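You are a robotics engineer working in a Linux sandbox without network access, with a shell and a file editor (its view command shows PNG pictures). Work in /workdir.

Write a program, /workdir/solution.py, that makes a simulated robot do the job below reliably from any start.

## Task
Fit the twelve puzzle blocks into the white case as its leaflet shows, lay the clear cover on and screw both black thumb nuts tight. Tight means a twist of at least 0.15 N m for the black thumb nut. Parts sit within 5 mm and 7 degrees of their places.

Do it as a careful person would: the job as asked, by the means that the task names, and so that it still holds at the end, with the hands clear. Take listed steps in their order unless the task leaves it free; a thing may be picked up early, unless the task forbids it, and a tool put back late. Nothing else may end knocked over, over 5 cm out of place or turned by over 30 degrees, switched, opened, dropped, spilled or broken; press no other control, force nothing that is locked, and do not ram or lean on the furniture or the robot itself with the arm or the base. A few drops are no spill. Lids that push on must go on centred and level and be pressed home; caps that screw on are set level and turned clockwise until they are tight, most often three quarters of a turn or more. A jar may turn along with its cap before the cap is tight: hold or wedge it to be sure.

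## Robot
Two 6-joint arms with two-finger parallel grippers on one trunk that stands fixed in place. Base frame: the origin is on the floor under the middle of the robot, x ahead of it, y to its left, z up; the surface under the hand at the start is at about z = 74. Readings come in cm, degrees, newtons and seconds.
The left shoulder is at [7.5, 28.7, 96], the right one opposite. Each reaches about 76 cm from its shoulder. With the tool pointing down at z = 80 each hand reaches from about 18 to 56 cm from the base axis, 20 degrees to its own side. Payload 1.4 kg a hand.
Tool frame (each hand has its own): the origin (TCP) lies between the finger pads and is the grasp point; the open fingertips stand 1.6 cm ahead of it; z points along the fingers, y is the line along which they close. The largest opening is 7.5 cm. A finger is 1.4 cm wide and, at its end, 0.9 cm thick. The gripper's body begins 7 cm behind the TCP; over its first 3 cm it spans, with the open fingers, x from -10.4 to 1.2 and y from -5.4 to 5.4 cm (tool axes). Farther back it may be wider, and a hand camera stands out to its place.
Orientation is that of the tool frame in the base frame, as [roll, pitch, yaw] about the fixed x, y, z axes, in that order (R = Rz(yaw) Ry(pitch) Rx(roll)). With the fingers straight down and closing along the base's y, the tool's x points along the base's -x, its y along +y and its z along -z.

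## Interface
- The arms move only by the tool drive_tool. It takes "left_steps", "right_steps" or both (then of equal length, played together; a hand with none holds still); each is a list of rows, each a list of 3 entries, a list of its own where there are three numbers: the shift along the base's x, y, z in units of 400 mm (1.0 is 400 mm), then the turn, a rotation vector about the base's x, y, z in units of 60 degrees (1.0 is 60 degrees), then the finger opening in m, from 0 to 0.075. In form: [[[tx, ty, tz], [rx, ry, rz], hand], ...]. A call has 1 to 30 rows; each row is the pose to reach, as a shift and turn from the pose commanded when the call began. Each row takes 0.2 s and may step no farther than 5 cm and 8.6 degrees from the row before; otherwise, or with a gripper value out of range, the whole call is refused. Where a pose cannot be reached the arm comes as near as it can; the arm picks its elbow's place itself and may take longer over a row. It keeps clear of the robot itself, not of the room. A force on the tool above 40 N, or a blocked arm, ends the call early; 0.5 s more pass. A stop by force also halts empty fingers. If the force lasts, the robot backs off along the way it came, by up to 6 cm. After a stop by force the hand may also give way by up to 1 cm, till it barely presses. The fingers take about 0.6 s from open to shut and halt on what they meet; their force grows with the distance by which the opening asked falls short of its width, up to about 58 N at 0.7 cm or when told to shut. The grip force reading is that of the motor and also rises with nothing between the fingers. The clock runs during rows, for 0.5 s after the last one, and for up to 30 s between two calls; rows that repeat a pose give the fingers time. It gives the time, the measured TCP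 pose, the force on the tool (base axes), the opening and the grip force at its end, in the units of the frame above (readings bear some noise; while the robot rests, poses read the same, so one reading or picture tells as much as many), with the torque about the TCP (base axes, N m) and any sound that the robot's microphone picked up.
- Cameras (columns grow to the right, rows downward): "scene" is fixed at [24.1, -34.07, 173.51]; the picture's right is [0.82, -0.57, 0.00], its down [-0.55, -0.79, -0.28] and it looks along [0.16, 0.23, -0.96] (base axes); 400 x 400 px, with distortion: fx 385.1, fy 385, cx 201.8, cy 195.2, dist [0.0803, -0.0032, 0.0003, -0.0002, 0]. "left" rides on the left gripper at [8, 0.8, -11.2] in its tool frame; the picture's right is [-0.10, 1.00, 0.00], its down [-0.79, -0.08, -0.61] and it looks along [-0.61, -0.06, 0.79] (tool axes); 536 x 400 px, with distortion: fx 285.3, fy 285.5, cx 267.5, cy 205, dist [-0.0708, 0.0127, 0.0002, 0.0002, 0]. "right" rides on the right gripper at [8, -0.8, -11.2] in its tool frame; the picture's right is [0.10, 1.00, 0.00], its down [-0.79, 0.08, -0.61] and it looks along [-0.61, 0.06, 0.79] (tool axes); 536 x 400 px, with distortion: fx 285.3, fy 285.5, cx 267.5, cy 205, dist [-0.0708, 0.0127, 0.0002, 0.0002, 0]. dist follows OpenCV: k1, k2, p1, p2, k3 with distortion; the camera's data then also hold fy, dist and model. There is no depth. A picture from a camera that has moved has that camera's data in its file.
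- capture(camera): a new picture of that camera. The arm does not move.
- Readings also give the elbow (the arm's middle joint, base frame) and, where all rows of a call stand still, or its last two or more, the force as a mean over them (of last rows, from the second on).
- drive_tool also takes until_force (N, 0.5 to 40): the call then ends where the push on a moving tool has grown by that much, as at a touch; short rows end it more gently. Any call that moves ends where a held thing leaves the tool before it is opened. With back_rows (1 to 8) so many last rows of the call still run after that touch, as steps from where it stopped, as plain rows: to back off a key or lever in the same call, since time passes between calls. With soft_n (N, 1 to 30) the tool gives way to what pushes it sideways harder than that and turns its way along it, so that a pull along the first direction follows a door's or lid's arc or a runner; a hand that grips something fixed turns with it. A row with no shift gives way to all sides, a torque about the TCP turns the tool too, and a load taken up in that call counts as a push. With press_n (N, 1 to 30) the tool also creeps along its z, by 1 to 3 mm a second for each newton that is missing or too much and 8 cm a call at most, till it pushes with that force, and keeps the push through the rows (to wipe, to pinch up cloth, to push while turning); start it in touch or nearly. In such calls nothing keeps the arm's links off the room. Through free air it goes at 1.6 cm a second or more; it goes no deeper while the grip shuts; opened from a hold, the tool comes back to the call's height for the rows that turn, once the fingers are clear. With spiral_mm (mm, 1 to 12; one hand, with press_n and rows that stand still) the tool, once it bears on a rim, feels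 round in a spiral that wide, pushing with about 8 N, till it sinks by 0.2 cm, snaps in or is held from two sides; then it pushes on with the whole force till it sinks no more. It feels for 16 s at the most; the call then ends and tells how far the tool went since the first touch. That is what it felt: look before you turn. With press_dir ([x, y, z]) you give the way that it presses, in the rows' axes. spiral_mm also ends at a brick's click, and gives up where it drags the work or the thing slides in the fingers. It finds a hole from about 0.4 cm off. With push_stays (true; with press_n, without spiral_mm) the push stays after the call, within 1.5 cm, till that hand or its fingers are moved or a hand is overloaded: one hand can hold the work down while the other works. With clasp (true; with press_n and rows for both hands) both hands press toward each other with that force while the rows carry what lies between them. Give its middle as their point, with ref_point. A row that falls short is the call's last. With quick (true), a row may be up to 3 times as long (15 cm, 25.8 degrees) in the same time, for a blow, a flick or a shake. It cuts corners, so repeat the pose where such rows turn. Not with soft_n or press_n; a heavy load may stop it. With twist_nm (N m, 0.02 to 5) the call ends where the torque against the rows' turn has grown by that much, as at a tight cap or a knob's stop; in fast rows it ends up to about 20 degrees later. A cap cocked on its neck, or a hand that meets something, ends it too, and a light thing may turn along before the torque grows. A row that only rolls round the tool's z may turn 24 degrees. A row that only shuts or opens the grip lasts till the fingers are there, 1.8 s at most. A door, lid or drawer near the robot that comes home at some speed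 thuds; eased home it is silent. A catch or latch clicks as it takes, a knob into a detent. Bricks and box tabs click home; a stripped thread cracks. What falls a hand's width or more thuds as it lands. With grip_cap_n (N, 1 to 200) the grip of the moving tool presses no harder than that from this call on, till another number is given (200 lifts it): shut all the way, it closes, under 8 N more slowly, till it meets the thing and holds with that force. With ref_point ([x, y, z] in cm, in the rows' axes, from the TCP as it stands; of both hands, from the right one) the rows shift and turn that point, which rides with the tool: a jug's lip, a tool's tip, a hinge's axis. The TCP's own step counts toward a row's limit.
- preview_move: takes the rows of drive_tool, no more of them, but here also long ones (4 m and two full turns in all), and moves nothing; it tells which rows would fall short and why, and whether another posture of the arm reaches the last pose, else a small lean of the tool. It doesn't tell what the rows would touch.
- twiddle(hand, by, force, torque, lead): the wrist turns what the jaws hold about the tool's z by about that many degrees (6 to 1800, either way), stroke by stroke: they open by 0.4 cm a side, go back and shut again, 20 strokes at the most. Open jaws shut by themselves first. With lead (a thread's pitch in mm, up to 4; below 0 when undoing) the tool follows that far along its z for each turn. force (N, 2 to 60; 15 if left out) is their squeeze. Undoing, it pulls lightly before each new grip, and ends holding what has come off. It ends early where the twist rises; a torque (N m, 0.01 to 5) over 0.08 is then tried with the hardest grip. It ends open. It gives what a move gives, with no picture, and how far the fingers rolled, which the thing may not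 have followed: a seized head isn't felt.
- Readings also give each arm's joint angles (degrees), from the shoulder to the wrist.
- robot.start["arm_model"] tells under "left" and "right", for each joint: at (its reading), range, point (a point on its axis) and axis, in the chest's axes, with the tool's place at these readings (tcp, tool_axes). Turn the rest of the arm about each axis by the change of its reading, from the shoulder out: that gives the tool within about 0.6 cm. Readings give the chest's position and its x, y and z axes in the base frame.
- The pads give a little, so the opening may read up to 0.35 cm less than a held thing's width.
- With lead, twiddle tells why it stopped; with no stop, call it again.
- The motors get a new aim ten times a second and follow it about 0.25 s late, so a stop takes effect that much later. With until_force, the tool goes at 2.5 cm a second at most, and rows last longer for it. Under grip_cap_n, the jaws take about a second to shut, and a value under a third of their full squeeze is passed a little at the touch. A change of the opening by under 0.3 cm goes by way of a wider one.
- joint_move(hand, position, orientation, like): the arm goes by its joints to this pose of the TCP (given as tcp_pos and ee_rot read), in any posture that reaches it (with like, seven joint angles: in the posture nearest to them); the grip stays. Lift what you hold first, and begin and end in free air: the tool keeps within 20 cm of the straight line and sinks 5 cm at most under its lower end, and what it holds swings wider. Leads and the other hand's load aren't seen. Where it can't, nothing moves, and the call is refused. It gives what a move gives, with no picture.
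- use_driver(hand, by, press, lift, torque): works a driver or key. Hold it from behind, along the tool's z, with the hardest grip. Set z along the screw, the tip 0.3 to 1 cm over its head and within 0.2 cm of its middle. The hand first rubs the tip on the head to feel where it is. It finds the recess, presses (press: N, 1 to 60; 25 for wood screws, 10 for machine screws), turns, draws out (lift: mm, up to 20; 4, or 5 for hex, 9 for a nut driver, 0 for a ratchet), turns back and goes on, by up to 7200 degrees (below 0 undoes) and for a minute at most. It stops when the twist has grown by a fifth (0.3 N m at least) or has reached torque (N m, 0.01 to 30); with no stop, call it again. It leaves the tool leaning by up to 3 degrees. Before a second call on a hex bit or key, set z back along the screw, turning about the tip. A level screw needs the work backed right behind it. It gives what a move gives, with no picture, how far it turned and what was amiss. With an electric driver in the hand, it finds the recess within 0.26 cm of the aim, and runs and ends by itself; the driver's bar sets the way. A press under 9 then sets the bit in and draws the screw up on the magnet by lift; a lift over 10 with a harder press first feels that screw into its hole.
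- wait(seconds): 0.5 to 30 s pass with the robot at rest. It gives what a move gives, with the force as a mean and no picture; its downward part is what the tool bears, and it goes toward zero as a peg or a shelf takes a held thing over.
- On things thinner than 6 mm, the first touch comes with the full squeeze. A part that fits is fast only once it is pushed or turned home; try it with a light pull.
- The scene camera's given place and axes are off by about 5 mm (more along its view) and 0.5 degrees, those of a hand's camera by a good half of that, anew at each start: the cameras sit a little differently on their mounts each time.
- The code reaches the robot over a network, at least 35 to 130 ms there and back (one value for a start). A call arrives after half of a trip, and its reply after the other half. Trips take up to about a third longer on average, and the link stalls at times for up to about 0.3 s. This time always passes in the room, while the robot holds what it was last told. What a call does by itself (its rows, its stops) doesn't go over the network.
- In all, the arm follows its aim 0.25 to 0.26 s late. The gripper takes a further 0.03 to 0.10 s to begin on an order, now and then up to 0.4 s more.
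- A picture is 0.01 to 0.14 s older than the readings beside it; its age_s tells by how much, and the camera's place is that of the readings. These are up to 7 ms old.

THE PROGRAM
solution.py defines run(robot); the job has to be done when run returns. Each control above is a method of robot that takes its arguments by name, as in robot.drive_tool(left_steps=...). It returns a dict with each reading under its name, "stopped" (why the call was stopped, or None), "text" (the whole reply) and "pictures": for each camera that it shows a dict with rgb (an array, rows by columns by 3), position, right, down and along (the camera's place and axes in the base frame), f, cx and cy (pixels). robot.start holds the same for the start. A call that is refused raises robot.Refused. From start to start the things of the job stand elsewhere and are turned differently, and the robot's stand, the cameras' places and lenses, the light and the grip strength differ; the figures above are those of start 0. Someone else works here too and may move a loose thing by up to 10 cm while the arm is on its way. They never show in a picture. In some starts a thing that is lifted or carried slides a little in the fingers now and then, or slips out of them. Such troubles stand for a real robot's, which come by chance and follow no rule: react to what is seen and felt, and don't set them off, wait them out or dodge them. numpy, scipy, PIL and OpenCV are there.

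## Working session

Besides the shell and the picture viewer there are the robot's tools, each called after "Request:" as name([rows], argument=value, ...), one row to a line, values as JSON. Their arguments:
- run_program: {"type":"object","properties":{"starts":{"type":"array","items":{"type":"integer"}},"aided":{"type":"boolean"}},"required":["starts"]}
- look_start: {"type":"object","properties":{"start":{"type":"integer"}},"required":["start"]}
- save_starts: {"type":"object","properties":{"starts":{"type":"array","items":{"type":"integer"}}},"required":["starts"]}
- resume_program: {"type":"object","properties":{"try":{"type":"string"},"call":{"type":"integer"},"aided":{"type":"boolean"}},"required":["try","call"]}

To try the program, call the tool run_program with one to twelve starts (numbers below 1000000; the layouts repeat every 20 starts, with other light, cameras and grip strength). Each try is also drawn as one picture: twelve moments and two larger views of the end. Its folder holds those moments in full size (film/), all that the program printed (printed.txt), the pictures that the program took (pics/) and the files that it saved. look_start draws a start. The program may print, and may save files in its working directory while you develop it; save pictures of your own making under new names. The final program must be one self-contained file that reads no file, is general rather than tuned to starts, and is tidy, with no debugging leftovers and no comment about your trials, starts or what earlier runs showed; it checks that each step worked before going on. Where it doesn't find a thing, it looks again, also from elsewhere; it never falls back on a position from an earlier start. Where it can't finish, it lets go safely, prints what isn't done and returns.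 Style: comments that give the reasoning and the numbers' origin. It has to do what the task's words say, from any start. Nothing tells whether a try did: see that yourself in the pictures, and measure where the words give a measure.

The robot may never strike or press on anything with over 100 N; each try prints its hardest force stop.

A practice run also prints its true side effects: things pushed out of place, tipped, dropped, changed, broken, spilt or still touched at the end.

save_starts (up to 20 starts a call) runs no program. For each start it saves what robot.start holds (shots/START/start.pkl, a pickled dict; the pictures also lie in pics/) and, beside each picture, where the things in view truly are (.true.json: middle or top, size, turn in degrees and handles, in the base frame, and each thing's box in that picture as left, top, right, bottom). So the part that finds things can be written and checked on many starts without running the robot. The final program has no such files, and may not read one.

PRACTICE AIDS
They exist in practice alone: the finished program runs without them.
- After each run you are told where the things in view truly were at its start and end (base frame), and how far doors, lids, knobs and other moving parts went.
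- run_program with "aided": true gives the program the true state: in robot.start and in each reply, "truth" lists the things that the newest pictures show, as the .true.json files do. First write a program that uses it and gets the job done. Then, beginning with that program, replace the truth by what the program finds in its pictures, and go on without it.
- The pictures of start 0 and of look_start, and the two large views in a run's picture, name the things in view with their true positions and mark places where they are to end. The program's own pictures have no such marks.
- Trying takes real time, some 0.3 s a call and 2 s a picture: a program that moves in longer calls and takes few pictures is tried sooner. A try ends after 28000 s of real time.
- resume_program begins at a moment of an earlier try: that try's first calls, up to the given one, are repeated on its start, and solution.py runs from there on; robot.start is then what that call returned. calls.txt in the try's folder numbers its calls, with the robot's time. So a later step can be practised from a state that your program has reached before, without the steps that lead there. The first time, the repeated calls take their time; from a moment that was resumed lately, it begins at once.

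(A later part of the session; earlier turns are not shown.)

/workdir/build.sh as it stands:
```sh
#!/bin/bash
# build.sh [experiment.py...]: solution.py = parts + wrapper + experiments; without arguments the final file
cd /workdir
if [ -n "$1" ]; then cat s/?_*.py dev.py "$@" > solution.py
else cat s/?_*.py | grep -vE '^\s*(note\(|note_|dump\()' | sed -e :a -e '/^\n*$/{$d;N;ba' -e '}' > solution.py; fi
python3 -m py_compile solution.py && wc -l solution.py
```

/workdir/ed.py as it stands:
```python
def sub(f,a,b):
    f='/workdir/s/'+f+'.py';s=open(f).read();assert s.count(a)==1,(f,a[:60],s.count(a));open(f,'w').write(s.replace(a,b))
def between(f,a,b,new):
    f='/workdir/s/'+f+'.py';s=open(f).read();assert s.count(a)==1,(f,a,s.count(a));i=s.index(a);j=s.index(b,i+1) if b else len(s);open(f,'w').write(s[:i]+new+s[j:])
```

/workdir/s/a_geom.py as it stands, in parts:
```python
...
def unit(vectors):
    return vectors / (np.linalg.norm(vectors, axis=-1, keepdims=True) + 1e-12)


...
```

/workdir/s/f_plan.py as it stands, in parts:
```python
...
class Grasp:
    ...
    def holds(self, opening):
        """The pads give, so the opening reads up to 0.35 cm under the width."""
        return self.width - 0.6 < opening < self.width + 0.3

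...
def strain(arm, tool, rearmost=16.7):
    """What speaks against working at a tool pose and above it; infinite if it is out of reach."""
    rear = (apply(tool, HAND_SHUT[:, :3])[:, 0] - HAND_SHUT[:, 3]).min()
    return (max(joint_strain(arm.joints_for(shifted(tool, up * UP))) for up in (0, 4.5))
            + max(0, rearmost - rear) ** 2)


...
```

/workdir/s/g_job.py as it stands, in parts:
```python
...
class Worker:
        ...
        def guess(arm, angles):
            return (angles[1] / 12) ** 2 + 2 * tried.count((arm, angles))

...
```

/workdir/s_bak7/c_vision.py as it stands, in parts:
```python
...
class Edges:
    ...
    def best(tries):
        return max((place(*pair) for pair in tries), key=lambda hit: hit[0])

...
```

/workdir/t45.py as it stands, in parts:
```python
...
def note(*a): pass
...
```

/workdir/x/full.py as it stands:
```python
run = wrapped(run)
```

View /workdir/v/a.png

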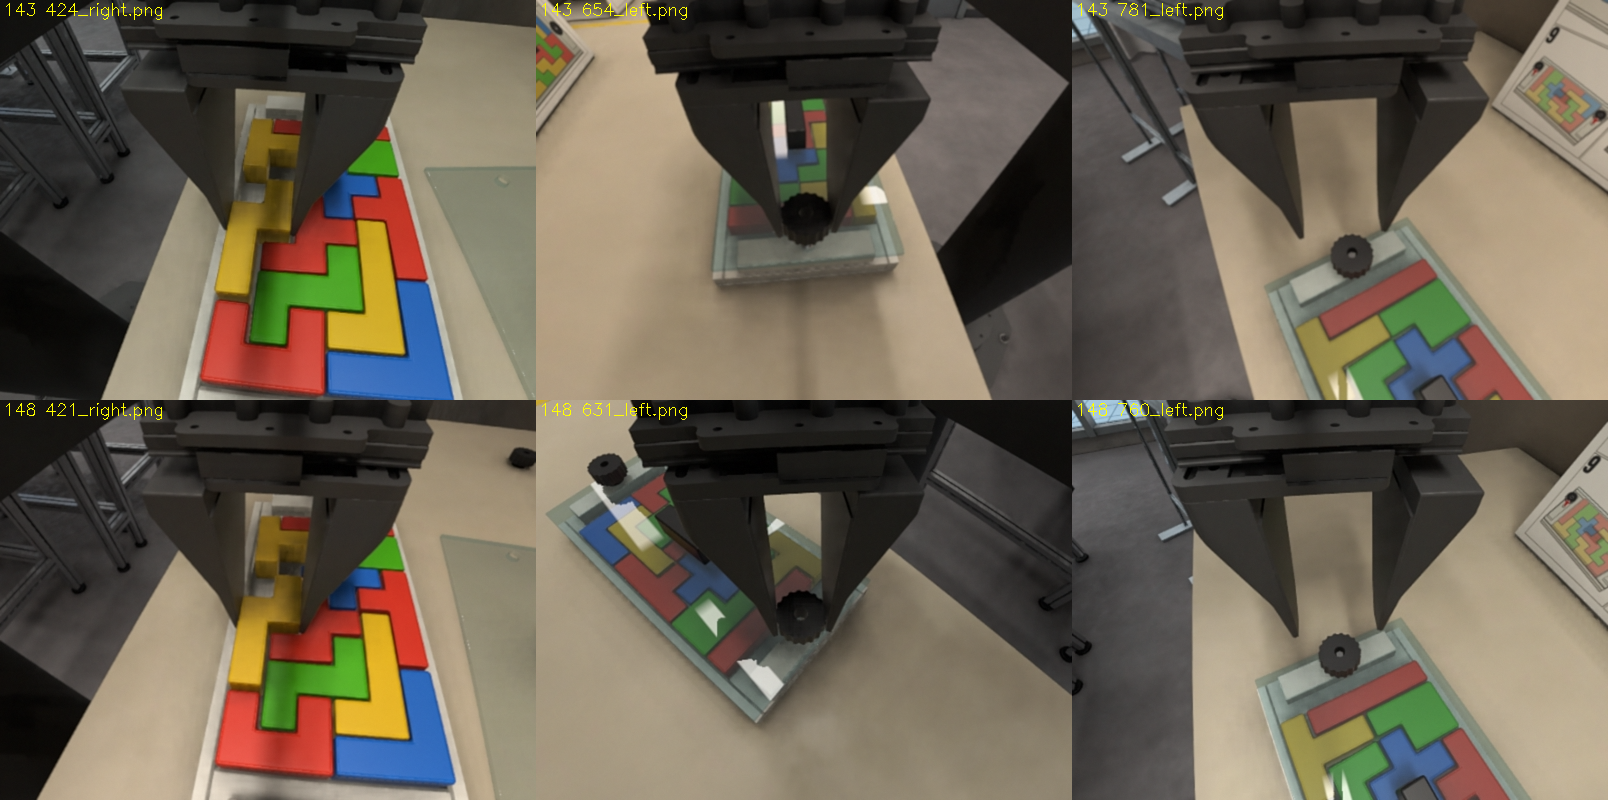

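```bash
cd /workdir && sed -n 383,400p solution.py; sed -n '/^def hand_points/,/^class Grasp/p' s/f_plan.py | head -150
```

```text
def finger_sections(opening):
    """Corners of the sections in the tool frame, by finger, section and corner."""
    return np.array([[[[x, s * (opening / 2 + y), z] for x in (x0, x1) for y in (0, thickness)]
                      for z, x0, x1, thickness in FINGER] for s in (-1, 1)])


# -------------------------------------------------------------------------------------- vision

class View:
    """One picture of a hand camera, with each pixel sorted by its colour."""

    def __init__(self, picture, arm):
        self.arm, self.opening = arm, arm.opening
        self.rgb = picture['rgb']
        self.size = np.array(self.rgb.shape[1::-1])
        self.focal = np.array([picture['f'], picture['fy']])
def hand_points(opening):
    """Points over the hand in the tool frame, each with the room that it needs round it.

    The fingers are taken 1.4 cm wide and 0.7 cm thick at least, which is what they feel like.
    From 1 cm above the tip, their sloping backs catch on things 1.1 cm sooner than it looks.
    """
    points = []
    for z in TIP, 1.25, 0.9, 0.55, 0.1, -0.4, -1, -2, -3, -4, -5, -6:
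        back, thickness = (np.interp(-z, -FINGER[:, 0], FINGER[:, i]) for i in (1, 3))
        back = min(back - 1.2 * (z < 0.6), -0.7)
        for x in np.linspace(back, 0.7, 7 if -1 < z < 0.6 else 4):
            points += [[x, s * (opening / 2 + y), z, 0.15 * max(0, -z - 1)]
                       for s in (-1, 1) for y in (0, max(thickness, 0.7))]
    palm = grid(np.linspace(-10.4, 1.2, 5), np.linspace(-5.4, 5.4, 5), [-7, -10], [0.7])
    # The camera's housing was felt out against the bench; it is given 0.8 cm more.
    camera = [[8.5, -1.5, -12.3, 2.5], [8.5, 1.5, -12.3, 2.5], [4, 0, -13, 3]]
    motor = [[-4.4, 0, -13, 5.5], [-4.4, 0, -17, 5.5]]
    return np.vstack([points, palm.reshape(-1, 4), camera, motor])


HAND_SHUT = hand_points(0)
HAND_GROWTH = hand_points(1) - HAND_SHUT


PARKED_HAND = Shape(BLACK, [[[-11, -6, -30], [11, 6, 2]]])
# The robot keeps its hands off its own trunk: mostly behind x = 9, and never ahead of x = 16.
TRUNK = Shape(WHITE, [[[-20, -40, 0], [9, 40, 22]]])


def parking(arm, bench):
    """Out of the other arm's way. The rack leaves less room on the left than there is on the right."""
    y = -38 if arm.side == 'right' else 24 if bench is None else np.clip(bench[1, 3] + 35, 24, 42)
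    return pose(rz(bearing([22, y] - SHOULDERS[arm.side][:2])) @ DOWN, (22, y, 97))


class Obstacles:
    """Everything that an arm has to keep clear of, but for some things."""

    def __init__(self, world, arm, without=()):
        other = world.arms[arm is world.arms[0]]
        self.bodies = world.fixtures() + world.solids(without) + [
            (PARKED_HAND, parking(other, world.bench)), (TRUNK, level(0, 0, TABLE))]
        self.inverses = [inverse(T) for _, T in self.bodies]
        self.middles = np.array([T[:3, 3] for _, T in self.bodies])
        self.radii = np.array([shape.radius + np.abs([shape.low[2], shape.high[2]]).max()
                               for shape, _ in self.bodies])

    def room(self, points, needed=0, most=2.0):
        """The least distance from some points to any obstacle, up to most."""
        needed = np.broadcast_to(needed, len(points))
        near = np.linalg.norm(points[:, None] - self.middles, axis=2) - needed[:, None] \
            < self.radii + most
        for i in np.nonzero(near.any(0))[0]:
            local = apply(self.inverses[i], points[near[:, i]])
            most = min(most, (self.bodies[i][0].distances(local) - needed[near[:, i]]).min())
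        return most

    def clearance(self, arm, q, tool, opening, load=None):
        """Room left round an arm in a pose. A load is a set of points in the tool frame."""
        hand = HAND_SHUT + opening * HAND_GROWTH
        elbow, pitch, yaw = joint_points(arm.side, q + arm.errors[:6])
        points = np.vstack([apply(tool, hand[:, :3]), np.linspace(elbow, pitch, 5), yaw])
        needed = np.r_[hand[:, 3], [5.0] * 6]
        if load is not None:
            points, needed = np.vstack([points, apply(tool, load)]), np.r_[needed, np.zeros(len(load))]
        return min(self.room(points, needed), (points[:, 2] - needed).min() - TABLE)

    def lowest(self, arm, tool, opening):
        """How far above a tool pose the fingers have to stay, to open without touching anything."""
        q, height = backward(arm.side, tool), 0
        while height < 3:
            lack = 0.08 - self.clearance(arm, q, shifted(tool, height * UP), opening)
            if lack < 0.005:
                break
            height += max(lack, 0.1)
        return height

    def route(self, arm, goal, opening, load):
        """Joint readings for a way to a tool pose that keeps 1.5 cm of room, or None.

        Ways are grown from both ends till they meet: first up, then back, and then at random.
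        """
        points = None if load is None else apply(load.local, surface_points(load.shape))
        ends = [(arm.q, arm.pose), (arm.joints_for(goal), goal)]
        # Near either end the room can be no more than it is there.
        rooms = [self.clearance(arm, q, T, opening, points) - 0.15 for q, T in ends]

        def free(q):
            T = arm.true_pose(q, arm.errors)
            needed = min(1.5, *(room + 0.1 * distance(T, end) for room, (_, end) in zip(rooms, ends)))
            return self.clearance(arm, q, T, opening, points) >= needed

        def passable(a, b):
            checks = np.linspace(a, b, 2 * len(joint_line(arm.side, a, b)))[1:]
            return all(map(free, [*checks[3::5], *checks]))

        def straightened(corners):
            path = []
            while len(corners) > 1:
                k = next((k for k in range(len(corners) - 1, 1, -1) if passable(corners[0], corners[k])), 1)
                path += joint_line(arm.side, corners[0], corners[k])
                corners = corners[k:]
            return path

        if joint_margin(ends[1][0]) < 1 or rooms[1] < -0.4:
            return None
        if passable(arm.q, ends[1][0]):
            return joint_line(arm.side, arm.q, ends[1][0])
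        trees, random = [[[q]] for q, _ in ends], np.random.default_rng(int(abs(arm.q.sum()) * 1e3))
        for k in range(800):
            tree, other = trees[k % 2], trees[1 - k % 2]
            way = tree[-1 if k < 10 else random.integers(len(tree))]
            T = arm.true_pose(way[-1], arm.errors)
            back = unit((SHOULDERS[arm.side] - T[:3, 3]) * [1, 1, 0])
            step = np.r_[2.5 * UP if k < 4 else 5 * back if k < 10 else 2 * back + UP, 0, 0, 0]
            q = arm.joints_for(nudged(T, step + (k >= 10) * random.normal(0, [3, 3, 2, 0.1, 0.1, 0.4])))
            if joint_margin(q) > 2 and passable(way[-1], q):
                tree.append(way + [q])
                for rest in sorted(other, key=lambda rest: np.linalg.norm(rest[-1] - q))[:3]:
                    if passable(q, rest[-1]):
                        return straightened((tree[-1] + rest[::-1])[::-1 if k % 2 else 1])
        return None


class Grasp:
```

```bash
cd /workdir && python3 - <<'E'
from ed import sub
sub('g_job','''        arm, hold = best[0], holds[best[1]]
        note('POKE', arm.side, start, way)
        # By where pushed blocks end up, their sides stand 1.7 mm farther out than their front.
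        way = way - 0.17 * (best[1][0] != 180) * unit(way) * [1, 1, 0]
''','''        arm, (turn, tilt) = best
        hold = holds[turn, tilt]
        note('POKE', arm.side, start, way)
        # Going by where pushed blocks end up, the fingers' sides reach 1.7 mm farther than their front.
        way = way - 0.17 * (turn != 180) * unit(way) * [1, 1, 0]
''')
sub('g_job','''            return guess(arm, angles) + strain(arm, first) if room > 0.1 else np.inf
''','''            cramped = 10 * max(0, 0.3 - room) if room > 0.1 else np.inf
            return guess(arm, angles) + strain(arm, first) + cramped
''')
E
sed -n '/def poke/,/def recover/p' s/g_job.py; sed -n '/^def cheapest/,/^class /p' s/f_plan.py | head -24; ./build.sh x/full.py
```

```text
    def poke(self, block, start, way):
        """Pushes a block with the shut fingertips: from a point in the case's frame, by a shift in it.

        False if there is no room for that, or if it has been tried often enough.
        """
        def tool(hold, shift):
            return self.case.local @ shifted(hold, start + shift)

        # The fingers push with their flat front or with a side; their back is sloped.
        holds = {(turn, tilt): pose(R, -R @ [0, 0, TIP]) for turn in (180, 90, -90) for tilt in (0, 12, 22)
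                 for R in [tool_at(0, 0, 0, bearing(way) + turn, tilt)[:3, :3]]}
        tried = self.pokes[block]

        def guess(arm, angles):
            return (angles[1] / 12) ** 2 + 2 * tried.count((arm, angles))

        def cost(arm, angles):
            first, last = tool(holds[angles], 0), tool(holds[angles], way * [1, 1, 0])
            room = min(Obstacles(self.world, arm, without).clearance(arm, backward(arm.side, T), T, 0)
                       for without, T in (([], first), ([block], last)))
            cramped = 10 * max(0, 0.3 - room) if room > 0.1 else np.inf
            return guess(arm, angles) + strain(arm, first) + cramped

        _, best = cheapest(list(itertools.product(self.arms, holds)), guess, cost)
        if best is None or len(tried) == 4:
            return False
        tried.append(best)
        arm, (turn, tilt) = best
        hold = holds[turn, tilt]
        note('POKE', arm.side, start, way)
        # Going by where pushed blocks end up, the fingers' sides reach 1.7 mm farther than their front.
        way = way - 0.17 * (turn != 180) * unit(way) * [1, 1, 0]
        self.travel(arm, tool(hold, 3.5 * UP), 0)
        self.look(arm)
        self.line_up(arm, lambda: tool(hold, 1.5 * UP), lambda: FINGERTIPS / 3, 0.1, lambda: None)
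        arm.lower(tool(hold, 0))
        arm.lower(tool(hold, way), 0.1)
        # Friction leaves the hand short, so it aims farther. That is undone before it rises, or a
        # finger that has caught on a neighbour would spring on.
        lead = arm.lead
        for _ in range(3 if way[:2].any() else 0):
            short = (tool(hold, way) - arm.pose)[:3, 3] @ self.case.local[:3, :3] @ unit(way)
            note('short %.2f' % (10 * short))
            if short < 0.04:
                break
            arm.lead = arm.lead + np.r_[self.case.local[:3, :3] @ unit(way) * 0.8 * short, 0, 0, 0]
            arm.lower(tool(hold, way), 0.1)
        arm.lead = lead
        arm.lower(tool(hold, 0.3 * UP))
        arm.slide(shifted(arm.pose, 3.5 * UP), 0.7)
        self.look(arm)
        return True

    def recover(self):
def cheapest(options, guess, cost, limit=np.inf):
    """The least cost under a limit and its option, or (limit, None). Guesses must be low."""
    best = None
    for bound, option in sorted(((guess(*option), option) for option in options), key=lambda pair: pair[0]):
        if bound >= limit:
            break
        found = cost(*option)
        if found < limit:
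            limit, best = found, option
    return limit, best


def leaving(thing, spot, room=0.1):
    """The tool's pose for leaving a held thing at a spot on the bench.

    One that was taken askew is levelled only as far as the hand stays off the bench. It then falls flat.
    """
    tool, hand = spot @ inverse(thing.local), HAND_SHUT + (thing.holder.opening + 0.8) * HAND_GROWTH
    lowest = np.vstack([apply(thing.local, thing.shape.corners), hand[hand[:, 2] > 0, :3]])
    hand[:, 3] += np.where(hand[:, 2] < -6.5, room, 0.1)
    while (apply(tool, hand[:, :3])[:, 2] - hand[:, 3]).min() < TABLE and lean(tool) < 170:
        tool = nudged(tool, np.r_[0, 0, 0, 0.03 * unit(np.cross(UP, tool[:3, 2]))])
        tool = shifted(tool, (TABLE + 0.15 - apply(tool, lowest)[:, 2].min()) * UP)
    return tool
2489 solution.py
```

Request:
run_program(starts=[136,141,142,145,147,149,150,152,153,154,156,157])

```text
start 136: the program ran to its end; ended at 1508 s after 744 calls; force stops 0; side effects: none; picture: runs/036_start136/film.png
truly, at the start (base frame, cm): puzzle case middle [40.0, 5.3, 75.9], turned -91.0 degrees; straight puzzle block middle [56.7, 35.5, 74.9], turned 75.0 degrees; squat puzzle block middle [34.7, 27.2, 74.9], turned -115.0 degrees; branched puzzle block middle [64.2, -24.0, 74.9], turned -75.0 degrees; corner puzzle block middle [53.1, -15.5, 74.9], turned 23.0 degrees; elbow puzzle block middle [54.2, -23.8, 74.9], turned -13.0 degrees; cross puzzle block middle [50.6, 21.8, 74.9], turned 140.0 degrees; forked puzzle block middle [44.0, -12.6, 74.9], turned 18.0 degrees; zigzag puzzle block middle [42.6, 27.3, 74.9], turned 97.0 degrees; arch puzzle block middle [35.8, -12.8, 74.9], turned 64.0 degrees; hammer puzzle block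 middle [53.1, 29.1, 74.9], turned 88.0 degrees; stair puzzle block middle [40.0, 20.5, 74.9], turned -90.0 degrees; stepped puzzle block middle [42.7, -24.6, 74.9], turned 148.0 degrees; window cover middle [55.6, 2.8, 75.1], turned -93.0 degrees; black thumb nut middle [70.6, 30.8, 74.7], turned 144.0 degrees; black thumb nut middle [39.5, 34.2, 74.7], turned 67.0 degrees
truly, at the end (base frame, cm): puzzle case middle [39.8, 4.8, 75.9], turned -92.0 degrees; straight puzzle block middle [40.9, 12.0, 75.4], turned 88.0 degrees; squat puzzle block middle [42.4, 9.6, 75.4], turned -92.0 degrees; branched puzzle block middle [43.0, 4.7, 75.4], turned -93.0 degrees; corner puzzle block middle [41.9, -0.9, 75.4], turned -92.0 degrees; elbow puzzle block middle [41.3, 1.5, 75.4], turned -92.0 degrees; cross puzzle block middle [40.8, 7.3, 75.4], turned -2.0 degrees; forked puzzle block middle [39.0, 4.0, 75.4], turned -92.0 degrees; zigzag puzzle block middle [38.9, 0.9, 75.4], turned 87.0 degrees; arch puzzle block middle [37.2, -1.4, 75.4], turned -93.0 degrees; hammer puzzle block middle [37.6, 10.6, 75.4], turned -92.0 degrees; stair puzzle block middle [37.6, 7.4, 75.4], turned -92.0 degrees; stepped puzzle block middle [36.6, 3.5, 75.4], turned -93.0 degrees; window cover middle [39.7, 4.8, 77.5], turned 88.0 degrees; black thumb nut middle [40.2, 14.6, 77.5], turned -158.0 degrees; black thumb nut middle [39.4, -5.0, 77.5], turned 9.0 degrees
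Held up, as the T is not where it was.
Held up, as the second nut is out of reach.
Held up, as the second nut is out of reach.
sim 1508 real 2467 cpu 274 pics 245

start 141: the program ran to its end; ended at 1419 s after 710 calls; force stops 0; side effects: none; picture: runs/036_start141/film.png
truly, at the start (base frame, cm): puzzle case middle [38.0, -4.9, 75.9], turned -86.0 degrees; straight puzzle block middle [52.2, 26.4, 74.9], turned -7.0 degrees; squat puzzle block middle [32.4, 20.7, 74.9], turned 3.0 degrees; branched puzzle block middle [51.2, -28.6, 74.9], turned -112.0 degrees; corner puzzle block middle [31.6, -35.8, 74.9], turned 151.0 degrees; elbow puzzle block middle [59.5, -32.8, 74.9], turned 149.0 degrees; cross puzzle block middle [44.3, 25.7, 74.9], turned -69.0 degrees; forked puzzle block middle [31.5, -25.5, 74.9], turned 160.0 degrees; zigzag puzzle block middle [42.0, 15.7, 74.9], turned -37.0 degrees; arch puzzle block middle [43.4, -21.6, 74.9], turned -39.0 degrees; hammer puzzle block middle [50.7, 14.9, 74.9], turned -139.0 degrees; stair puzzle block middle [68.2, 23.8, 74.9], turned 62.0 degrees; stepped puzzle block middle [44.6, -30.7, 74.9], turned 95.0 degrees; window cover middle [51.5, -6.0, 75.1], turned -90.0 degrees; black thumb nut middle [30.2, 12.0, 74.7], turned 20.0 degrees; black thumb nut middle [32.0, 27.1, 74.7], turned 17.0 degrees
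truly, at the end (base frame, cm): puzzle case middle [37.8, -5.5, 75.9], turned -84.0 degrees; straight puzzle block middle [37.8, 1.7, 75.4], turned -84.0 degrees; squat puzzle block middle [39.6, -0.5, 75.4], turned -84.0 degrees; branched puzzle block middle [40.9, -5.2, 75.4], turned -83.0 degrees; corner puzzle block middle [40.8, -10.8, 75.4], turned -84.0 degrees; elbow puzzle block middle [39.8, -8.5, 75.4], turned -83.0 degrees; cross puzzle block middle [38.3, -3.1, 75.4], turned 7.0 degrees; forked puzzle block middle [37.1, -6.3, 75.4], turned -83.0 degrees; zigzag puzzle block middle [37.5, -9.5, 75.4], turned -84.0 degrees; arch puzzle block middle [36.2, -12.0, 75.4], turned -83.0 degrees; hammer puzzle block middle [34.7, -0.2, 75.4], turned -84.0 degrees; stair puzzle block middle [35.1, -3.4, 75.4], turned -83.0 degrees; stepped puzzle block middle [34.8, -7.4, 75.4], turned -84.0 degrees; window cover middle [37.7, -5.5, 77.5], turned -84.0 degrees; black thumb nut middle [38.9, -15.2, 77.5], turned 0.0 degrees; black thumb nut middle [36.7, 4.3, 77.5], turned -2.0 degrees
Held up, as the first nut or the case was lost from sight.
sim 1419 real 2394 cpu 239 pics 233

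start 142: the program ran to its end; ended at 1325 s after 666 calls; force stops 0; side effects: none; picture: runs/036_start142/film.png
truly, at the start (base frame, cm): puzzle case middle [34.9, 4.5, 75.9], turned -91.0 degrees; straight puzzle block middle [53.5, 32.7, 74.9], turned -69.0 degrees; squat puzzle block middle [43.5, 32.1, 74.9], turned -97.0 degrees; branched puzzle block middle [48.3, -23.4, 74.9], turned 157.0 degrees; corner puzzle block middle [34.9, -26.0, 74.9], turned 159.0 degrees; elbow puzzle block middle [60.2, -22.9, 74.9], turned 17.0 degrees; cross puzzle block middle [63.0, 30.5, 74.9], turned 155.0 degrees; forked puzzle block middle [31.6, -18.2, 74.9], turned -4.0 degrees; zigzag puzzle block middle [32.8, 36.8, 74.9], turned 9.0 degrees; arch puzzle block middle [51.4, -10.9, 74.9], turned 51.0 degrees; hammer puzzle block middle [46.0, 23.4, 74.9], turned 82.0 degrees; stair puzzle block middle [36.8, 24.2, 74.9], turned -60.0 degrees; stepped puzzle block middle [39.9, -12.9, 74.9], turned -145.0 degrees; window cover middle [50.7, 5.8, 75.1], turned -84.0 degrees; black thumb nut middle [55.3, 26.4, 74.7], turned 151.0 degrees; black thumb nut middle [29.4, 21.9, 74.7], turned 14.0 degrees
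truly, at the end (base frame, cm): puzzle case middle [34.8, 4.4, 75.9], turned -90.0 degrees; straight puzzle block middle [35.6, 11.6, 75.4], turned -91.0 degrees; squat puzzle block middle [37.2, 9.1, 75.4], turned -91.0 degrees; branched puzzle block middle [37.9, 4.3, 75.4], turned -91.0 degrees; corner puzzle block middle [37.1, -1.3, 75.4], turned -90.0 degrees; elbow puzzle block middle [36.4, 1.1, 75.4], turned -90.0 degrees; cross puzzle block middle [35.6, 6.8, 75.4], turned 179.0 degrees; zigzag puzzle block middle [34.0, 0.4, 75.4], turned 90.0 degrees; arch puzzle block middle [32.4, -1.9, 75.4], turned -90.0 degrees; hammer puzzle block middle [32.4, 10.0, 75.4], turned -91.0 degrees; stair puzzle block middle [32.5, 6.9, 75.4], turned -91.0 degrees; window cover middle [34.7, 4.3, 77.5], turned -91.0 degrees; black thumb nut middle [34.9, 14.2, 77.5], turned -114.0 degrees; black thumb nut middle [34.7, -5.4, 77.5], turned 80.0 degrees; brass thumb nut middle [36.5, -33.5, 74.7], turned 0.0 degrees; clamp bar middle [44.6, -44.0, 74.4], turned -90.0 degrees
sim 1325 real 2234 cpu 215 pics 214

start 145: the program ran to its end; ended at 1412 s after 694 calls; force stops 0; side effects: none; picture: runs/036_start145/film.png
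truly, at the start (base frame, cm): puzzle case middle [36.9, -13.0, 75.9], turned -91.0 degrees; straight puzzle block middle [53.0, 9.9, 74.9], turned -100.0 degrees; squat puzzle block middle [43.6, 5.9, 74.9], turned -152.0 degrees; branched puzzle block middle [42.4, -27.7, 74.9], turned -178.0 degrees; corner puzzle block middle [48.5, -38.0, 74.9], turned -116.0 degrees; elbow puzzle block middle [58.8, -23.0, 74.9], turned 111.0 degrees; cross puzzle block middle [49.8, 16.5, 74.9], turned 107.0 degrees; forked puzzle block middle [36.3, -36.6, 74.9], turned -40.0 degrees; zigzag puzzle block middle [37.7, 13.1, 74.9], turned 12.0 degrees; arch puzzle block middle [69.8, -34.3, 74.9], turned 144.0 degrees; hammer puzzle block middle [67.0, 25.8, 74.9], turned -132.0 degrees; stair puzzle block middle [44.9, 23.7, 74.9], turned -95.0 degrees; stepped puzzle block middle [51.2, -20.3, 74.9], turned -1.0 degrees; window cover middle [56.5, -6.0, 75.1], turned -90.0 degrees; black thumb nut middle [37.5, 1.2, 74.7], turned 12.0 degrees; black thumb nut middle [35.0, 20.6, 74.7], turned 167.0 degrees
truly, at the end (base frame, cm): puzzle case middle [36.6, -13.3, 75.9], turned -89.0 degrees; straight puzzle block middle [37.2, -6.2, 75.4], turned -90.0 degrees; squat puzzle block middle [38.9, -8.5, 75.4], turned -89.0 degrees; branched puzzle block middle [39.7, -13.3, 75.4], turned -89.0 degrees; corner puzzle block middle [39.0, -18.9, 75.4], turned -89.0 degrees; elbow puzzle block middle [38.2, -16.5, 75.4], turned -90.0 degrees; cross puzzle block middle [37.4, -11.0, 75.4], turned 91.0 degrees; forked puzzle block middle [35.9, -14.2, 75.4], turned -89.0 degrees; zigzag puzzle block middle [35.8, -17.4, 75.4], turned -91.0 degrees; arch puzzle block middle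 [34.3, -19.7, 75.4], turned -90.0 degrees; hammer puzzle block middle [34.0, -7.9, 75.4], turned -89.0 degrees; stair puzzle block middle [34.2, -11.0, 75.4], turned -90.0 degrees; stepped puzzle block middle [33.4, -15.0, 75.4], turned -90.0 degrees; window cover middle [36.5, -13.4, 77.5], turned 90.0 degrees; black thumb nut middle [36.5, -3.5, 77.5], turned -10.0 degrees; black thumb nut middle [36.7, -23.1, 77.5], turned 141.0 degrees
Held up, as the X is not where it was.
Held up, as the right arm was stopped (stopped in row 11 (right hand): the held thing left the tool; the commanded pose is now the measured one).
sim 1412 real 2406 cpu 270 pics 227

start 147: the program ran to its end; ended at 1272 s after 647 calls; force stops 0; side effects: none; picture: runs/036_start147/film.png
truly, at the start (base frame, cm): puzzle case middle [36.6, -2.3, 75.9], turned 83.0 degrees; straight puzzle block middle [60.8, 30.5, 74.9], turned 86.0 degrees; squat puzzle block middle [29.4, 19.4, 74.9], turned -52.0 degrees; branched puzzle block middle [55.1, -22.4, 74.9], turned -91.0 degrees; corner puzzle block middle [41.2, -32.8, 74.9], turned -95.0 degrees; elbow puzzle block middle [42.0, -24.1, 74.9], turned 20.0 degrees; cross puzzle block middle [34.9, 26.6, 74.9], turned -164.0 degrees; forked puzzle block middle [32.8, -24.8, 74.9], turned -174.0 degrees; zigzag puzzle block middle [50.4, 16.2, 74.9], turned 67.0 degrees; arch puzzle block middle [34.3, -36.9, 74.9], turned 178.0 degrees; hammer puzzle block middle [66.4, 24.0, 74.9], turned 156.0 degrees; stair puzzle block middle [51.5, 24.3, 74.9], turned 144.0 degrees; stepped puzzle block middle [49.0, -32.6, 74.9], turned 53.0 degrees; window cover middle [50.7, -5.7, 75.1], turned -92.0 degrees;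 black thumb nut middle [33.3, 12.9, 74.7], turned 114.0 degrees; black thumb nut middle [40.2, 18.6, 74.7], turned -10.0 degrees
truly, at the end (base frame, cm): puzzle case middle [36.4, -2.6, 75.9], turned 82.0 degrees; straight puzzle block middle [38.2, 4.5, 75.4], turned 82.0 degrees; squat puzzle block middle [39.3, 2.0, 75.4], turned -98.0 degrees; branched puzzle block middle [39.5, -2.9, 75.4], turned -98.0 degrees; corner puzzle block middle [37.9, -8.4, 75.4], turned -98.0 degrees; elbow puzzle block middle [37.5, -5.9, 75.4], turned -97.0 degrees; cross puzzle block middle [37.5, -0.2, 75.4], turned 172.0 degrees; forked puzzle block middle [35.5, -3.2, 75.4], turned -98.0 degrees; zigzag puzzle block middle [35.0, -6.4, 75.4], turned 82.0 degrees; arch puzzle block middle [33.1, -8.5, 75.4], turned -99.0 degrees; hammer puzzle block middle [34.8, 3.4, 75.4], turned -98.0 degrees; stair puzzle block middle [34.4, 0.2, 75.4], turned -97.0 degrees; stepped puzzle block middle [33.0, -3.7, 75.4], turned -98.0 degrees; window cover middle [36.3, -2.6, 77.5], turned -98.0 degrees; black thumb nut middle [35.0, -12.3, 77.5], turned -130.0 degrees; black thumb nut middle [37.7, 7.1, 77.5], turned -46.0 degrees
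Held up, as the L is not where it was.
sim 1272 real 2178 cpu 197 pics 209

start 149: the program ran to its end; ended at 1474 s after 743 calls; force stops 0; side effects: none; picture: runs/036_start149/film.png
truly, at the start (base frame, cm): puzzle case middle [30.6, -0.4, 75.9], turned -94.0 degrees; straight puzzle block middle [44.2, 30.0, 74.9], turned 116.0 degrees; squat puzzle block middle [24.1, 26.4, 74.9], turned -78.0 degrees; branched puzzle block middle [50.6, -29.6, 74.9], turned -98.0 degrees; corner puzzle block middle [42.7, -29.9, 74.9], turned 1.0 degrees; elbow puzzle block middle [61.4, -30.3, 74.9], turned 169.0 degrees; cross puzzle block middle [40.0, 22.5, 74.9], turned 100.0 degrees; forked puzzle block middle [49.2, -19.3, 74.9], turned 46.0 degrees; zigzag puzzle block middle [31.3, 25.5, 74.9], turned 87.0 degrees; arch puzzle block middle [34.0, -28.3, 74.9], turned 163.0 degrees; hammer puzzle block middle [46.3, 14.7, 74.9], turned -76.0 degrees; stair puzzle block middle [23.6, 17.7, 74.9], turned 130.0 degrees; stepped puzzle block middle [34.8, -18.4, 74.9], turned -160.0 degrees; window cover middle [45.9, -1.9, 75.1], turned -87.0 degrees; black thumb nut middle [35.1, 17.0, 74.7], turned -94.0 degrees; black thumb nut middle [49.7, 22.4, 74.7], turned -9.0 degrees
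truly, at the end (base frame, cm): puzzle case middle [30.1, -1.0, 75.9], turned -92.0 degrees; straight puzzle block middle [31.2, 6.3, 75.4], turned 88.0 degrees; squat puzzle block middle [32.6, 3.8, 75.4], turned -93.0 degrees; branched puzzle block middle [33.2, -1.0, 75.4], turned -92.0 degrees; corner puzzle block middle [32.2, -6.7, 75.4], turned -92.0 degrees; elbow puzzle block middle [31.6, -4.2, 75.4], turned -92.0 degrees; cross puzzle block middle [31.0, 1.5, 75.4], turned 89.0 degrees; forked puzzle block middle [29.3, -1.6, 75.4], turned -91.0 degrees; zigzag puzzle block middle [29.3, -4.8, 75.4], turned 88.0 degrees; arch puzzle block middle [27.5, -7.4, 75.4], turned -92.0 degrees; hammer puzzle block middle [27.9, 4.7, 75.4], turned -93.0 degrees; stair puzzle block middle [27.8, 1.5, 75.4], turned -91.0 degrees; stepped puzzle block middle [26.9, -2.4, 75.4], turned -91.0 degrees; window cover middle [30.0, -1.0, 77.5], turned -92.0 degrees; black thumb nut middle [29.8, -10.8, 77.5], turned -1.0 degrees; black thumb nut middle [30.4, 8.8, 77.5], turned -34.0 degrees
sim 1474 real 2413 cpu 237 pics 235

start 150: the program ran to its end; ended at 1341 s after 652 calls; force stops 0; side effects: none; picture: runs/036_start150/film.png
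truly, at the start (base frame, cm): puzzle case middle [35.2, 3.7, 75.9], turned -81.0 degrees; straight puzzle block middle [48.6, 29.7, 74.9], turned -5.0 degrees; squat puzzle block middle [31.4, 33.7, 74.9], turned 43.0 degrees; branched puzzle block middle [56.3, -22.2, 74.9], turned 117.0 degrees; corner puzzle block middle [38.1, -19.1, 74.9], turned -7.0 degrees; elbow puzzle block middle [47.7, -19.7, 74.9], turned 9.0 degrees; cross puzzle block middle [43.5, 28.5, 74.9], turned -90.0 degrees; forked puzzle block middle [30.1, -19.5, 74.9], turned 1.0 degrees; zigzag puzzle block middle [36.4, 23.5, 74.9], turned -17.0 degrees; arch puzzle block middle [47.1, -12.1, 74.9], turned -62.0 degrees; hammer puzzle block middle [55.1, 25.9, 74.9], turned 175.0 degrees; stair puzzle block middle [47.5, 20.4, 74.9], turned 146.0 degrees; stepped puzzle block middle [30.1, -29.3, 74.9], turned -80.0 degrees; window cover middle [51.5, 4.0, 75.1], turned -90.0 degrees; black thumb nut middle [43.7, 35.2, 74.7], turned 49.0 degrees; black thumb nut middle [66.2, 36.7, 74.7], turned 7.0 degrees
truly, at the end (base frame, cm): puzzle case middle [35.1, 3.5, 75.9], turned -81.0 degrees; straight puzzle block middle [34.7, 10.8, 75.4], turned -81.0 degrees; squat puzzle block middle [36.5, 8.8, 75.4], turned -81.0 degrees; branched puzzle block middle [38.1, 4.1, 75.4], turned -80.0 degrees; corner puzzle block middle [38.3, -1.6, 75.4], turned -80.0 degrees; elbow puzzle block middle [37.1, 0.6, 75.4], turned -80.0 degrees; cross puzzle block middle [35.4, 6.0, 75.4], turned -80.0 degrees; forked puzzle block middle [34.4, 2.6, 75.4], turned -81.0 degrees; zigzag puzzle block middle [34.9, -0.5, 75.4], turned -81.0 degrees; arch puzzle block middle [33.7, -3.2, 75.4], turned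 -81.0 degrees; hammer puzzle block middle [31.7, 8.7, 75.4], turned -80.0 degrees; stair puzzle block middle [32.4, 5.5, 75.4], turned -80.0 degrees; stepped puzzle block middle [32.3, 1.4, 75.4], turned -81.0 degrees; window cover middle [35.0, 3.5, 77.5], turned -81.0 degrees; black thumb nut middle [36.6, -6.2, 77.5], turned 32.0 degrees; black thumb nut middle [33.5, 13.2, 77.5], turned -5.0 degrees
Held up, as the U is not where it was.
sim 1341 real 2238 cpu 210 pics 211

start 152: the program ran to its end; ended at 1537 s after 738 calls; force stops 0; side effects: none; picture: runs/036_start152/film.png
truly, at the start (base frame, cm): puzzle case middle [41.5, 4.0, 75.9], turned -90.0 degrees; straight puzzle block middle [66.7, 37.3, 74.9], turned 107.0 degrees; squat puzzle block middle [39.3, 28.3, 74.9], turned 35.0 degrees; branched puzzle block middle [47.4, -27.9, 74.9], turned 86.0 degrees; corner puzzle block middle [37.4, -25.5, 74.9], turned -136.0 degrees; elbow puzzle block middle [46.7, -12.2, 74.9], turned 84.0 degrees; cross puzzle block middle [37.1, 36.5, 74.9], turned 126.0 degrees; forked puzzle block middle [33.9, -11.1, 74.9], turned 77.0 degrees; zigzag puzzle block middle [50.2, 28.2, 74.9], turned 119.0 degrees; arch puzzle block middle [40.8, -16.9, 74.9], turned 11.0 degrees; hammer puzzle block middle [45.0, 36.1, 74.9], turned -159.0 degrees; stair puzzle block middle [39.1, 20.3, 74.9], turned 86.0 degrees; stepped puzzle block middle [57.2, -18.4, 74.9], turned 55.0 degrees; window cover middle [57.3, 5.4, 75.1], turned -90.0 degrees; black thumb nut middle [57.7, 22.9, 74.7], turned -143.0 degrees; black thumb nut middle [60.6, 28.6, 74.7], turned 167.0 degrees
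truly, at the end (base frame, cm): puzzle case middle [41.3, 3.8, 75.9], turned -91.0 degrees; straight puzzle block middle [42.2, 10.9, 75.4], turned -92.0 degrees; squat puzzle block middle [43.7, 8.5, 75.4], turned -91.0 degrees; branched puzzle block middle [44.4, 3.7, 75.4], turned -91.0 degrees; corner puzzle block middle [43.5, -1.9, 75.4], turned -91.0 degrees; elbow puzzle block middle [42.8, 0.5, 75.4], turned -91.0 degrees; cross puzzle block middle [42.1, 6.2, 75.4], turned 89.0 degrees; forked puzzle block middle [40.5, 3.0, 75.4], turned -90.0 degrees; zigzag puzzle block middle [40.4, -0.3, 75.4], turned 88.0 degrees; arch puzzle block middle [38.7, -2.6, 75.4], turned -91.0 degrees; hammer puzzle block middle [39.0, 9.5, 75.4], turned -91.0 degrees; stair puzzle block middle [38.9, 6.2, 75.4], turned -91.0 degrees; stepped puzzle block middle [38.0, 2.3, 75.4], turned -91.0 degrees; window cover middle [41.2, 3.7, 77.5], turned -91.0 degrees; black thumb nut middle [41.1, -6.0, 77.5], turned 164.0 degrees; black thumb nut middle [41.4, 13.6, 77.5], turned -71.0 degrees
Held up, as the right hand could not be lined up.
sim 1537 real 2505 cpu 264 pics 241

start 153: the program ran to its end; ended at 1575 s after 757 calls; force stops 0; side effects: none; picture: runs/036_start153/film.png
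truly, at the start (base frame, cm): puzzle case middle [41.5, 9.0, 75.9], turned -90.0 degrees; straight puzzle block middle [55.5, 41.6, 74.9], turned -101.0 degrees; squat puzzle block middle [38.5, 39.3, 74.9], turned 168.0 degrees; branched puzzle block middle [57.0, -6.0, 74.9], turned -82.0 degrees; corner puzzle block middle [70.7, -18.7, 74.9], turned 105.0 degrees; elbow puzzle block middle [63.1, -17.1, 74.9], turned 98.0 degrees; cross puzzle block middle [46.5, 36.9, 74.9], turned -42.0 degrees; forked puzzle block middle [53.8, -14.8, 74.9], turned 157.0 degrees; zigzag puzzle block middle [44.1, 26.3, 74.9], turned -69.0 degrees; arch puzzle block middle [46.3, -14.4, 74.9], turned 56.0 degrees; hammer puzzle block middle [52.0, 27.0, 74.9], turned 178.0 degrees; stair puzzle block middle [38.8, -9.6, 74.9], turned -116.0 degrees; stepped puzzle block middle [38.7, -22.4, 74.9], turned -179.0 degrees; window cover middle [56.5, 10.8, 75.1], turned -89.0 degrees; black thumb nut middle [37.9, 27.4, 74.7], turned 4.0 degrees; black thumb nut middle [67.5, 35.7, 74.7], turned -107.0 degrees
truly, at the end (base frame, cm): puzzle case middle [41.4, 8.3, 75.9], turned -89.0 degrees; straight puzzle block middle [42.1, 15.5, 75.4], turned -90.0 degrees; squat puzzle block middle [43.6, 13.1, 75.4], turned -90.0 degrees; branched puzzle block middle [44.4, 8.3, 75.4], turned -90.0 degrees; corner puzzle block middle [43.7, 2.6, 75.4], turned -90.0 degrees; elbow puzzle block middle [42.9, 5.1, 75.4], turned -89.0 degrees; cross puzzle block middle [42.1, 10.7, 75.4], turned -90.0 degrees; forked puzzle block middle [40.5, 7.4, 75.4], turned -89.0 degrees; zigzag puzzle block middle [40.6, 4.3, 75.4], turned -90.0 degrees; arch puzzle block middle [39.0, 1.9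, 75.4], turned -90.0 degrees; hammer puzzle block middle [38.9, 13.9, 75.4], turned -90.0 degrees; stair puzzle block middle [38.9, 10.7, 75.4], turned -89.0 degrees; stepped puzzle block middle [38.2, 6.7, 75.4], turned -89.0 degrees; window cover middle [41.2, 8.3, 77.5], turned 91.0 degrees; black thumb nut middle [41.5, -1.5, 77.5], turned 99.0 degrees; black thumb nut middle [41.2, 18.1, 77.5], turned -130.0 degrees
sim 1575 real 2454 cpu 248 pics 246

start 154: the program ran to its end; ended at 1447 s after 702 calls; force stops 0; side effects: none; picture: runs/036_start154/film.png
truly, at the start (base frame, cm): puzzle case middle [37.2, 4.5, 75.9], turned -86.0 degrees; straight puzzle block middle [57.9, 33.2, 74.9], turned 120.0 degrees; squat puzzle block middle [42.4, 36.4, 74.9], turned 79.0 degrees; branched puzzle block middle [48.9, -11.0, 74.9], turned -20.0 degrees; corner puzzle block middle [31.0, -14.4, 74.9], turned 156.0 degrees; elbow puzzle block middle [53.9, -21.6, 74.9], turned -139.0 degrees; cross puzzle block middle [49.4, 31.5, 74.9], turned 13.0 degrees; forked puzzle block middle [62.2, -26.6, 74.9], turned -126.0 degrees; zigzag puzzle block middle [33.7, 29.2, 74.9], turned 45.0 degrees; arch puzzle block middle [43.6, -20.7, 74.9], turned 86.0 degrees; hammer puzzle block middle [47.3, 23.7, 74.9], turned 116.0 degrees; stair puzzle block middle [37.6, 20.8, 74.9], turned -136.0 degrees; stepped puzzle block middle [34.0, -27.3, 74.9], turned 26.0 degrees; window cover middle [52.6, 5.0, 75.1], turned -90.0 degrees; black thumb nut middle [30.8, 20.9, 74.7], turned 81.0 degrees; black thumb nut middle [55.4, 26.2, 74.7], turned 12.0 degrees
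truly, at the end (base frame, cm): puzzle case middle [36.9, 4.5, 75.9], turned -85.0 degrees; straight puzzle block middle [36.9, 11.9, 75.4], turned 95.0 degrees; squat puzzle block middle [38.7, 9.7, 75.4], turned -84.0 degrees; branched puzzle block middle [40.0, 4.9, 75.4], turned -84.0 degrees; corner puzzle block middle [39.7, -0.8, 75.4], turned -85.0 degrees; elbow puzzle block middle [38.8, 1.5, 75.4], turned -85.0 degrees; cross puzzle block middle [37.5, 7.1, 75.4], turned 6.0 degrees; forked puzzle block middle [36.3, 3.8, 75.4], turned -84.0 degrees; zigzag puzzle block middle [36.6, 0.5, 75.4], turned 95.0 degrees; arch puzzle block middle [35.1, -2.0, 75.4], turned -85.0 degrees; hammer puzzle block middle [33.9, 9.9, 75.4], turned -85.0 degrees; stair puzzle block middle [34.2, 6.7, 75.4], turned -84.0 degrees; stepped puzzle block middle [33.9, 2.7, 75.4], turned -84.0 degrees; window cover middle [36.8, 4.7, 77.5], turned 95.0 degrees; black thumb nut middle [37.8, -5.2, 77.5], turned -4.0 degrees; black thumb nut middle [35.9, 14.3, 77.5], turned -8.0 degrees
Held up, as the F did not go in.
sim 1446 real 2411 cpu 226 pics 234

start 156: the program ran to its end; ended at 1531 s after 764 calls; force stops 0; side effects: none; picture: runs/036_start156/film.png
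truly, at the start (base frame, cm): puzzle case middle [40.0, 5.3, 75.9], turned -91.0 degrees; straight puzzle block middle [56.7, 35.5, 74.9], turned 75.0 degrees; squat puzzle block middle [34.7, 27.2, 74.9], turned -115.0 degrees; branched puzzle block middle [64.2, -24.0, 74.9], turned -75.0 degrees; corner puzzle block middle [53.1, -15.5, 74.9], turned 23.0 degrees; elbow puzzle block middle [54.2, -23.8, 74.9], turned -13.0 degrees; cross puzzle block middle [50.6, 21.8, 74.9], turned 140.0 degrees; forked puzzle block middle [44.0, -12.6, 74.9], turned 18.0 degrees; zigzag puzzle block middle [42.6, 27.3, 74.9], turned 97.0 degrees; arch puzzle block middle [35.8, -12.8, 74.9], turned 64.0 degrees; hammer puzzle block middle [53.1, 29.1, 74.9], turned 88.0 degrees; stair puzzle block middle [40.0, 20.5, 74.9], turned -90.0 degrees; stepped puzzle block middle [42.7, -24.6, 74.9], turned 148.0 degrees; window cover middle [55.6, 2.8, 75.1], turned -93.0 degrees; black thumb nut middle [70.6, 30.8, 74.7], turned 144.0 degrees; black thumb nut middle [39.5, 34.2, 74.7], turned 67.0 degrees
truly, at the end (base frame, cm): puzzle case middle [39.7, 5.1, 75.9], turned -90.0 degrees; straight puzzle block middle [40.6, 12.3, 75.4], turned 89.0 degrees; squat puzzle block middle [42.1, 9.9, 75.4], turned -91.0 degrees; branched puzzle block middle [42.8, 5.1, 75.4], turned -91.0 degrees; corner puzzle block middle [41.9, -0.6, 75.4], turned -90.0 degrees; elbow puzzle block middle [41.2, 1.8, 75.4], turned -92.0 degrees; cross puzzle block middle [40.5, 7.6, 75.4], turned 0.0 degrees; zigzag puzzle block middle [38.9, 1.1, 75.4], turned -91.0 degrees; arch puzzle block middle [37.2, -1.2, 75.4], turned -91.0 degrees; hammer puzzle block middle [37.2, 10.8, 75.4],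 turned -90.0 degrees; stair puzzle block middle [37.3, 7.6, 75.4], turned -90.0 degrees; window cover middle [39.6, 5.1, 77.5], turned 89.0 degrees; black thumb nut middle [39.7, 14.9, 77.5], turned 116.0 degrees; black thumb nut middle [39.6, -4.7, 77.5], turned -169.0 degrees; brass thumb nut middle [41.5, -33.5, 74.7], turned 0.0 degrees; clamp bar middle [49.6, -44.0, 74.4], turned -90.0 degrees
sim 1531 real 2429 cpu 233 pics 245

start 157: the program ran to its end; ended at 1376 s after 684 calls; force stops 0; side effects: none; picture: runs/036_start157/film.png
truly, at the start (base frame, cm): puzzle case middle [40.6, 6.6, 75.9], turned -88.0 degrees; straight puzzle block middle [37.0, 41.4, 74.9], turned 133.0 degrees; squat puzzle block middle [46.9, 24.2, 74.9], turned -171.0 degrees; branched puzzle block middle [68.9, -19.2, 74.9], turned -52.0 degrees; corner puzzle block middle [48.6, -17.2, 74.9], turned -141.0 degrees; elbow puzzle block middle [59.6, -18.1, 74.9], turned 165.0 degrees; cross puzzle block middle [67.4, 37.3, 74.9], turned 102.0 degrees; forked puzzle block middle [36.0, -12.1, 74.9], turned -175.0 degrees; zigzag puzzle block middle [37.4, 28.3, 74.9], turned 140.0 degrees; arch puzzle block middle [36.3, -19.7, 74.9], turned -165.0 degrees; hammer puzzle block middle [46.6, 33.8, 74.9], turned -73.0 degrees; stair puzzle block middle [57.4, 27.4, 74.9], turned 33.0 degrees; stepped puzzle block middle [53.4, -6.5, 74.9], turned 11.0 degrees; window cover middle [56.0, 9.2, 75.1], turned -90.0 degrees; black thumb nut middle [34.2, 21.4, 74.7], turned 36.0 degrees; black thumb nut middle [33.7, 34.8, 74.7], turned 75.0 degrees
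truly, at the end (base frame, cm): puzzle case middle [40.0, 6.2, 75.9], turned -87.0 degrees; straight puzzle block middle [40.3, 13.4, 75.4], turned 93.0 degrees; squat puzzle block middle [42.1, 11.2, 75.4], turned -87.0 degrees; branched puzzle block middle [43.2, 6.3, 75.4], turned -87.0 degrees; corner puzzle block middle [42.6, 0.7, 75.4], turned -87.0 degrees; elbow puzzle block middle [41.8, 3.0, 75.4], turned -87.0 degrees; cross puzzle block middle [40.7, 8.7, 75.4], turned -87.0 degrees; forked puzzle block middle [39.3, 5.3, 75.4], turned -87.0 degrees; zigzag puzzle block middle [39.5, 2.2, 75.4], turned 93.0 degrees; arch puzzle block middle [38.0, -0.4, 75.4], turned -87.0 degrees; hammer puzzle block middle [37.3, 11.7, 75.4], turned -86.0 degrees; stair puzzle block middle [37.6, 8.5, 75.4], turned -84.0 degrees; stepped puzzle block middle [37.0, 4.4, 75.4], turned -87.0 degrees; window cover middle [39.9, 6.2, 77.5], turned 93.0 degrees; black thumb nut middle [39.4, 16.0, 77.5], turned 14.0 degrees; black thumb nut middle [40.6, -3.6, 77.5], turned -5.0 degrees
sim 1376 real 2286 cpu 207 pics 221
```

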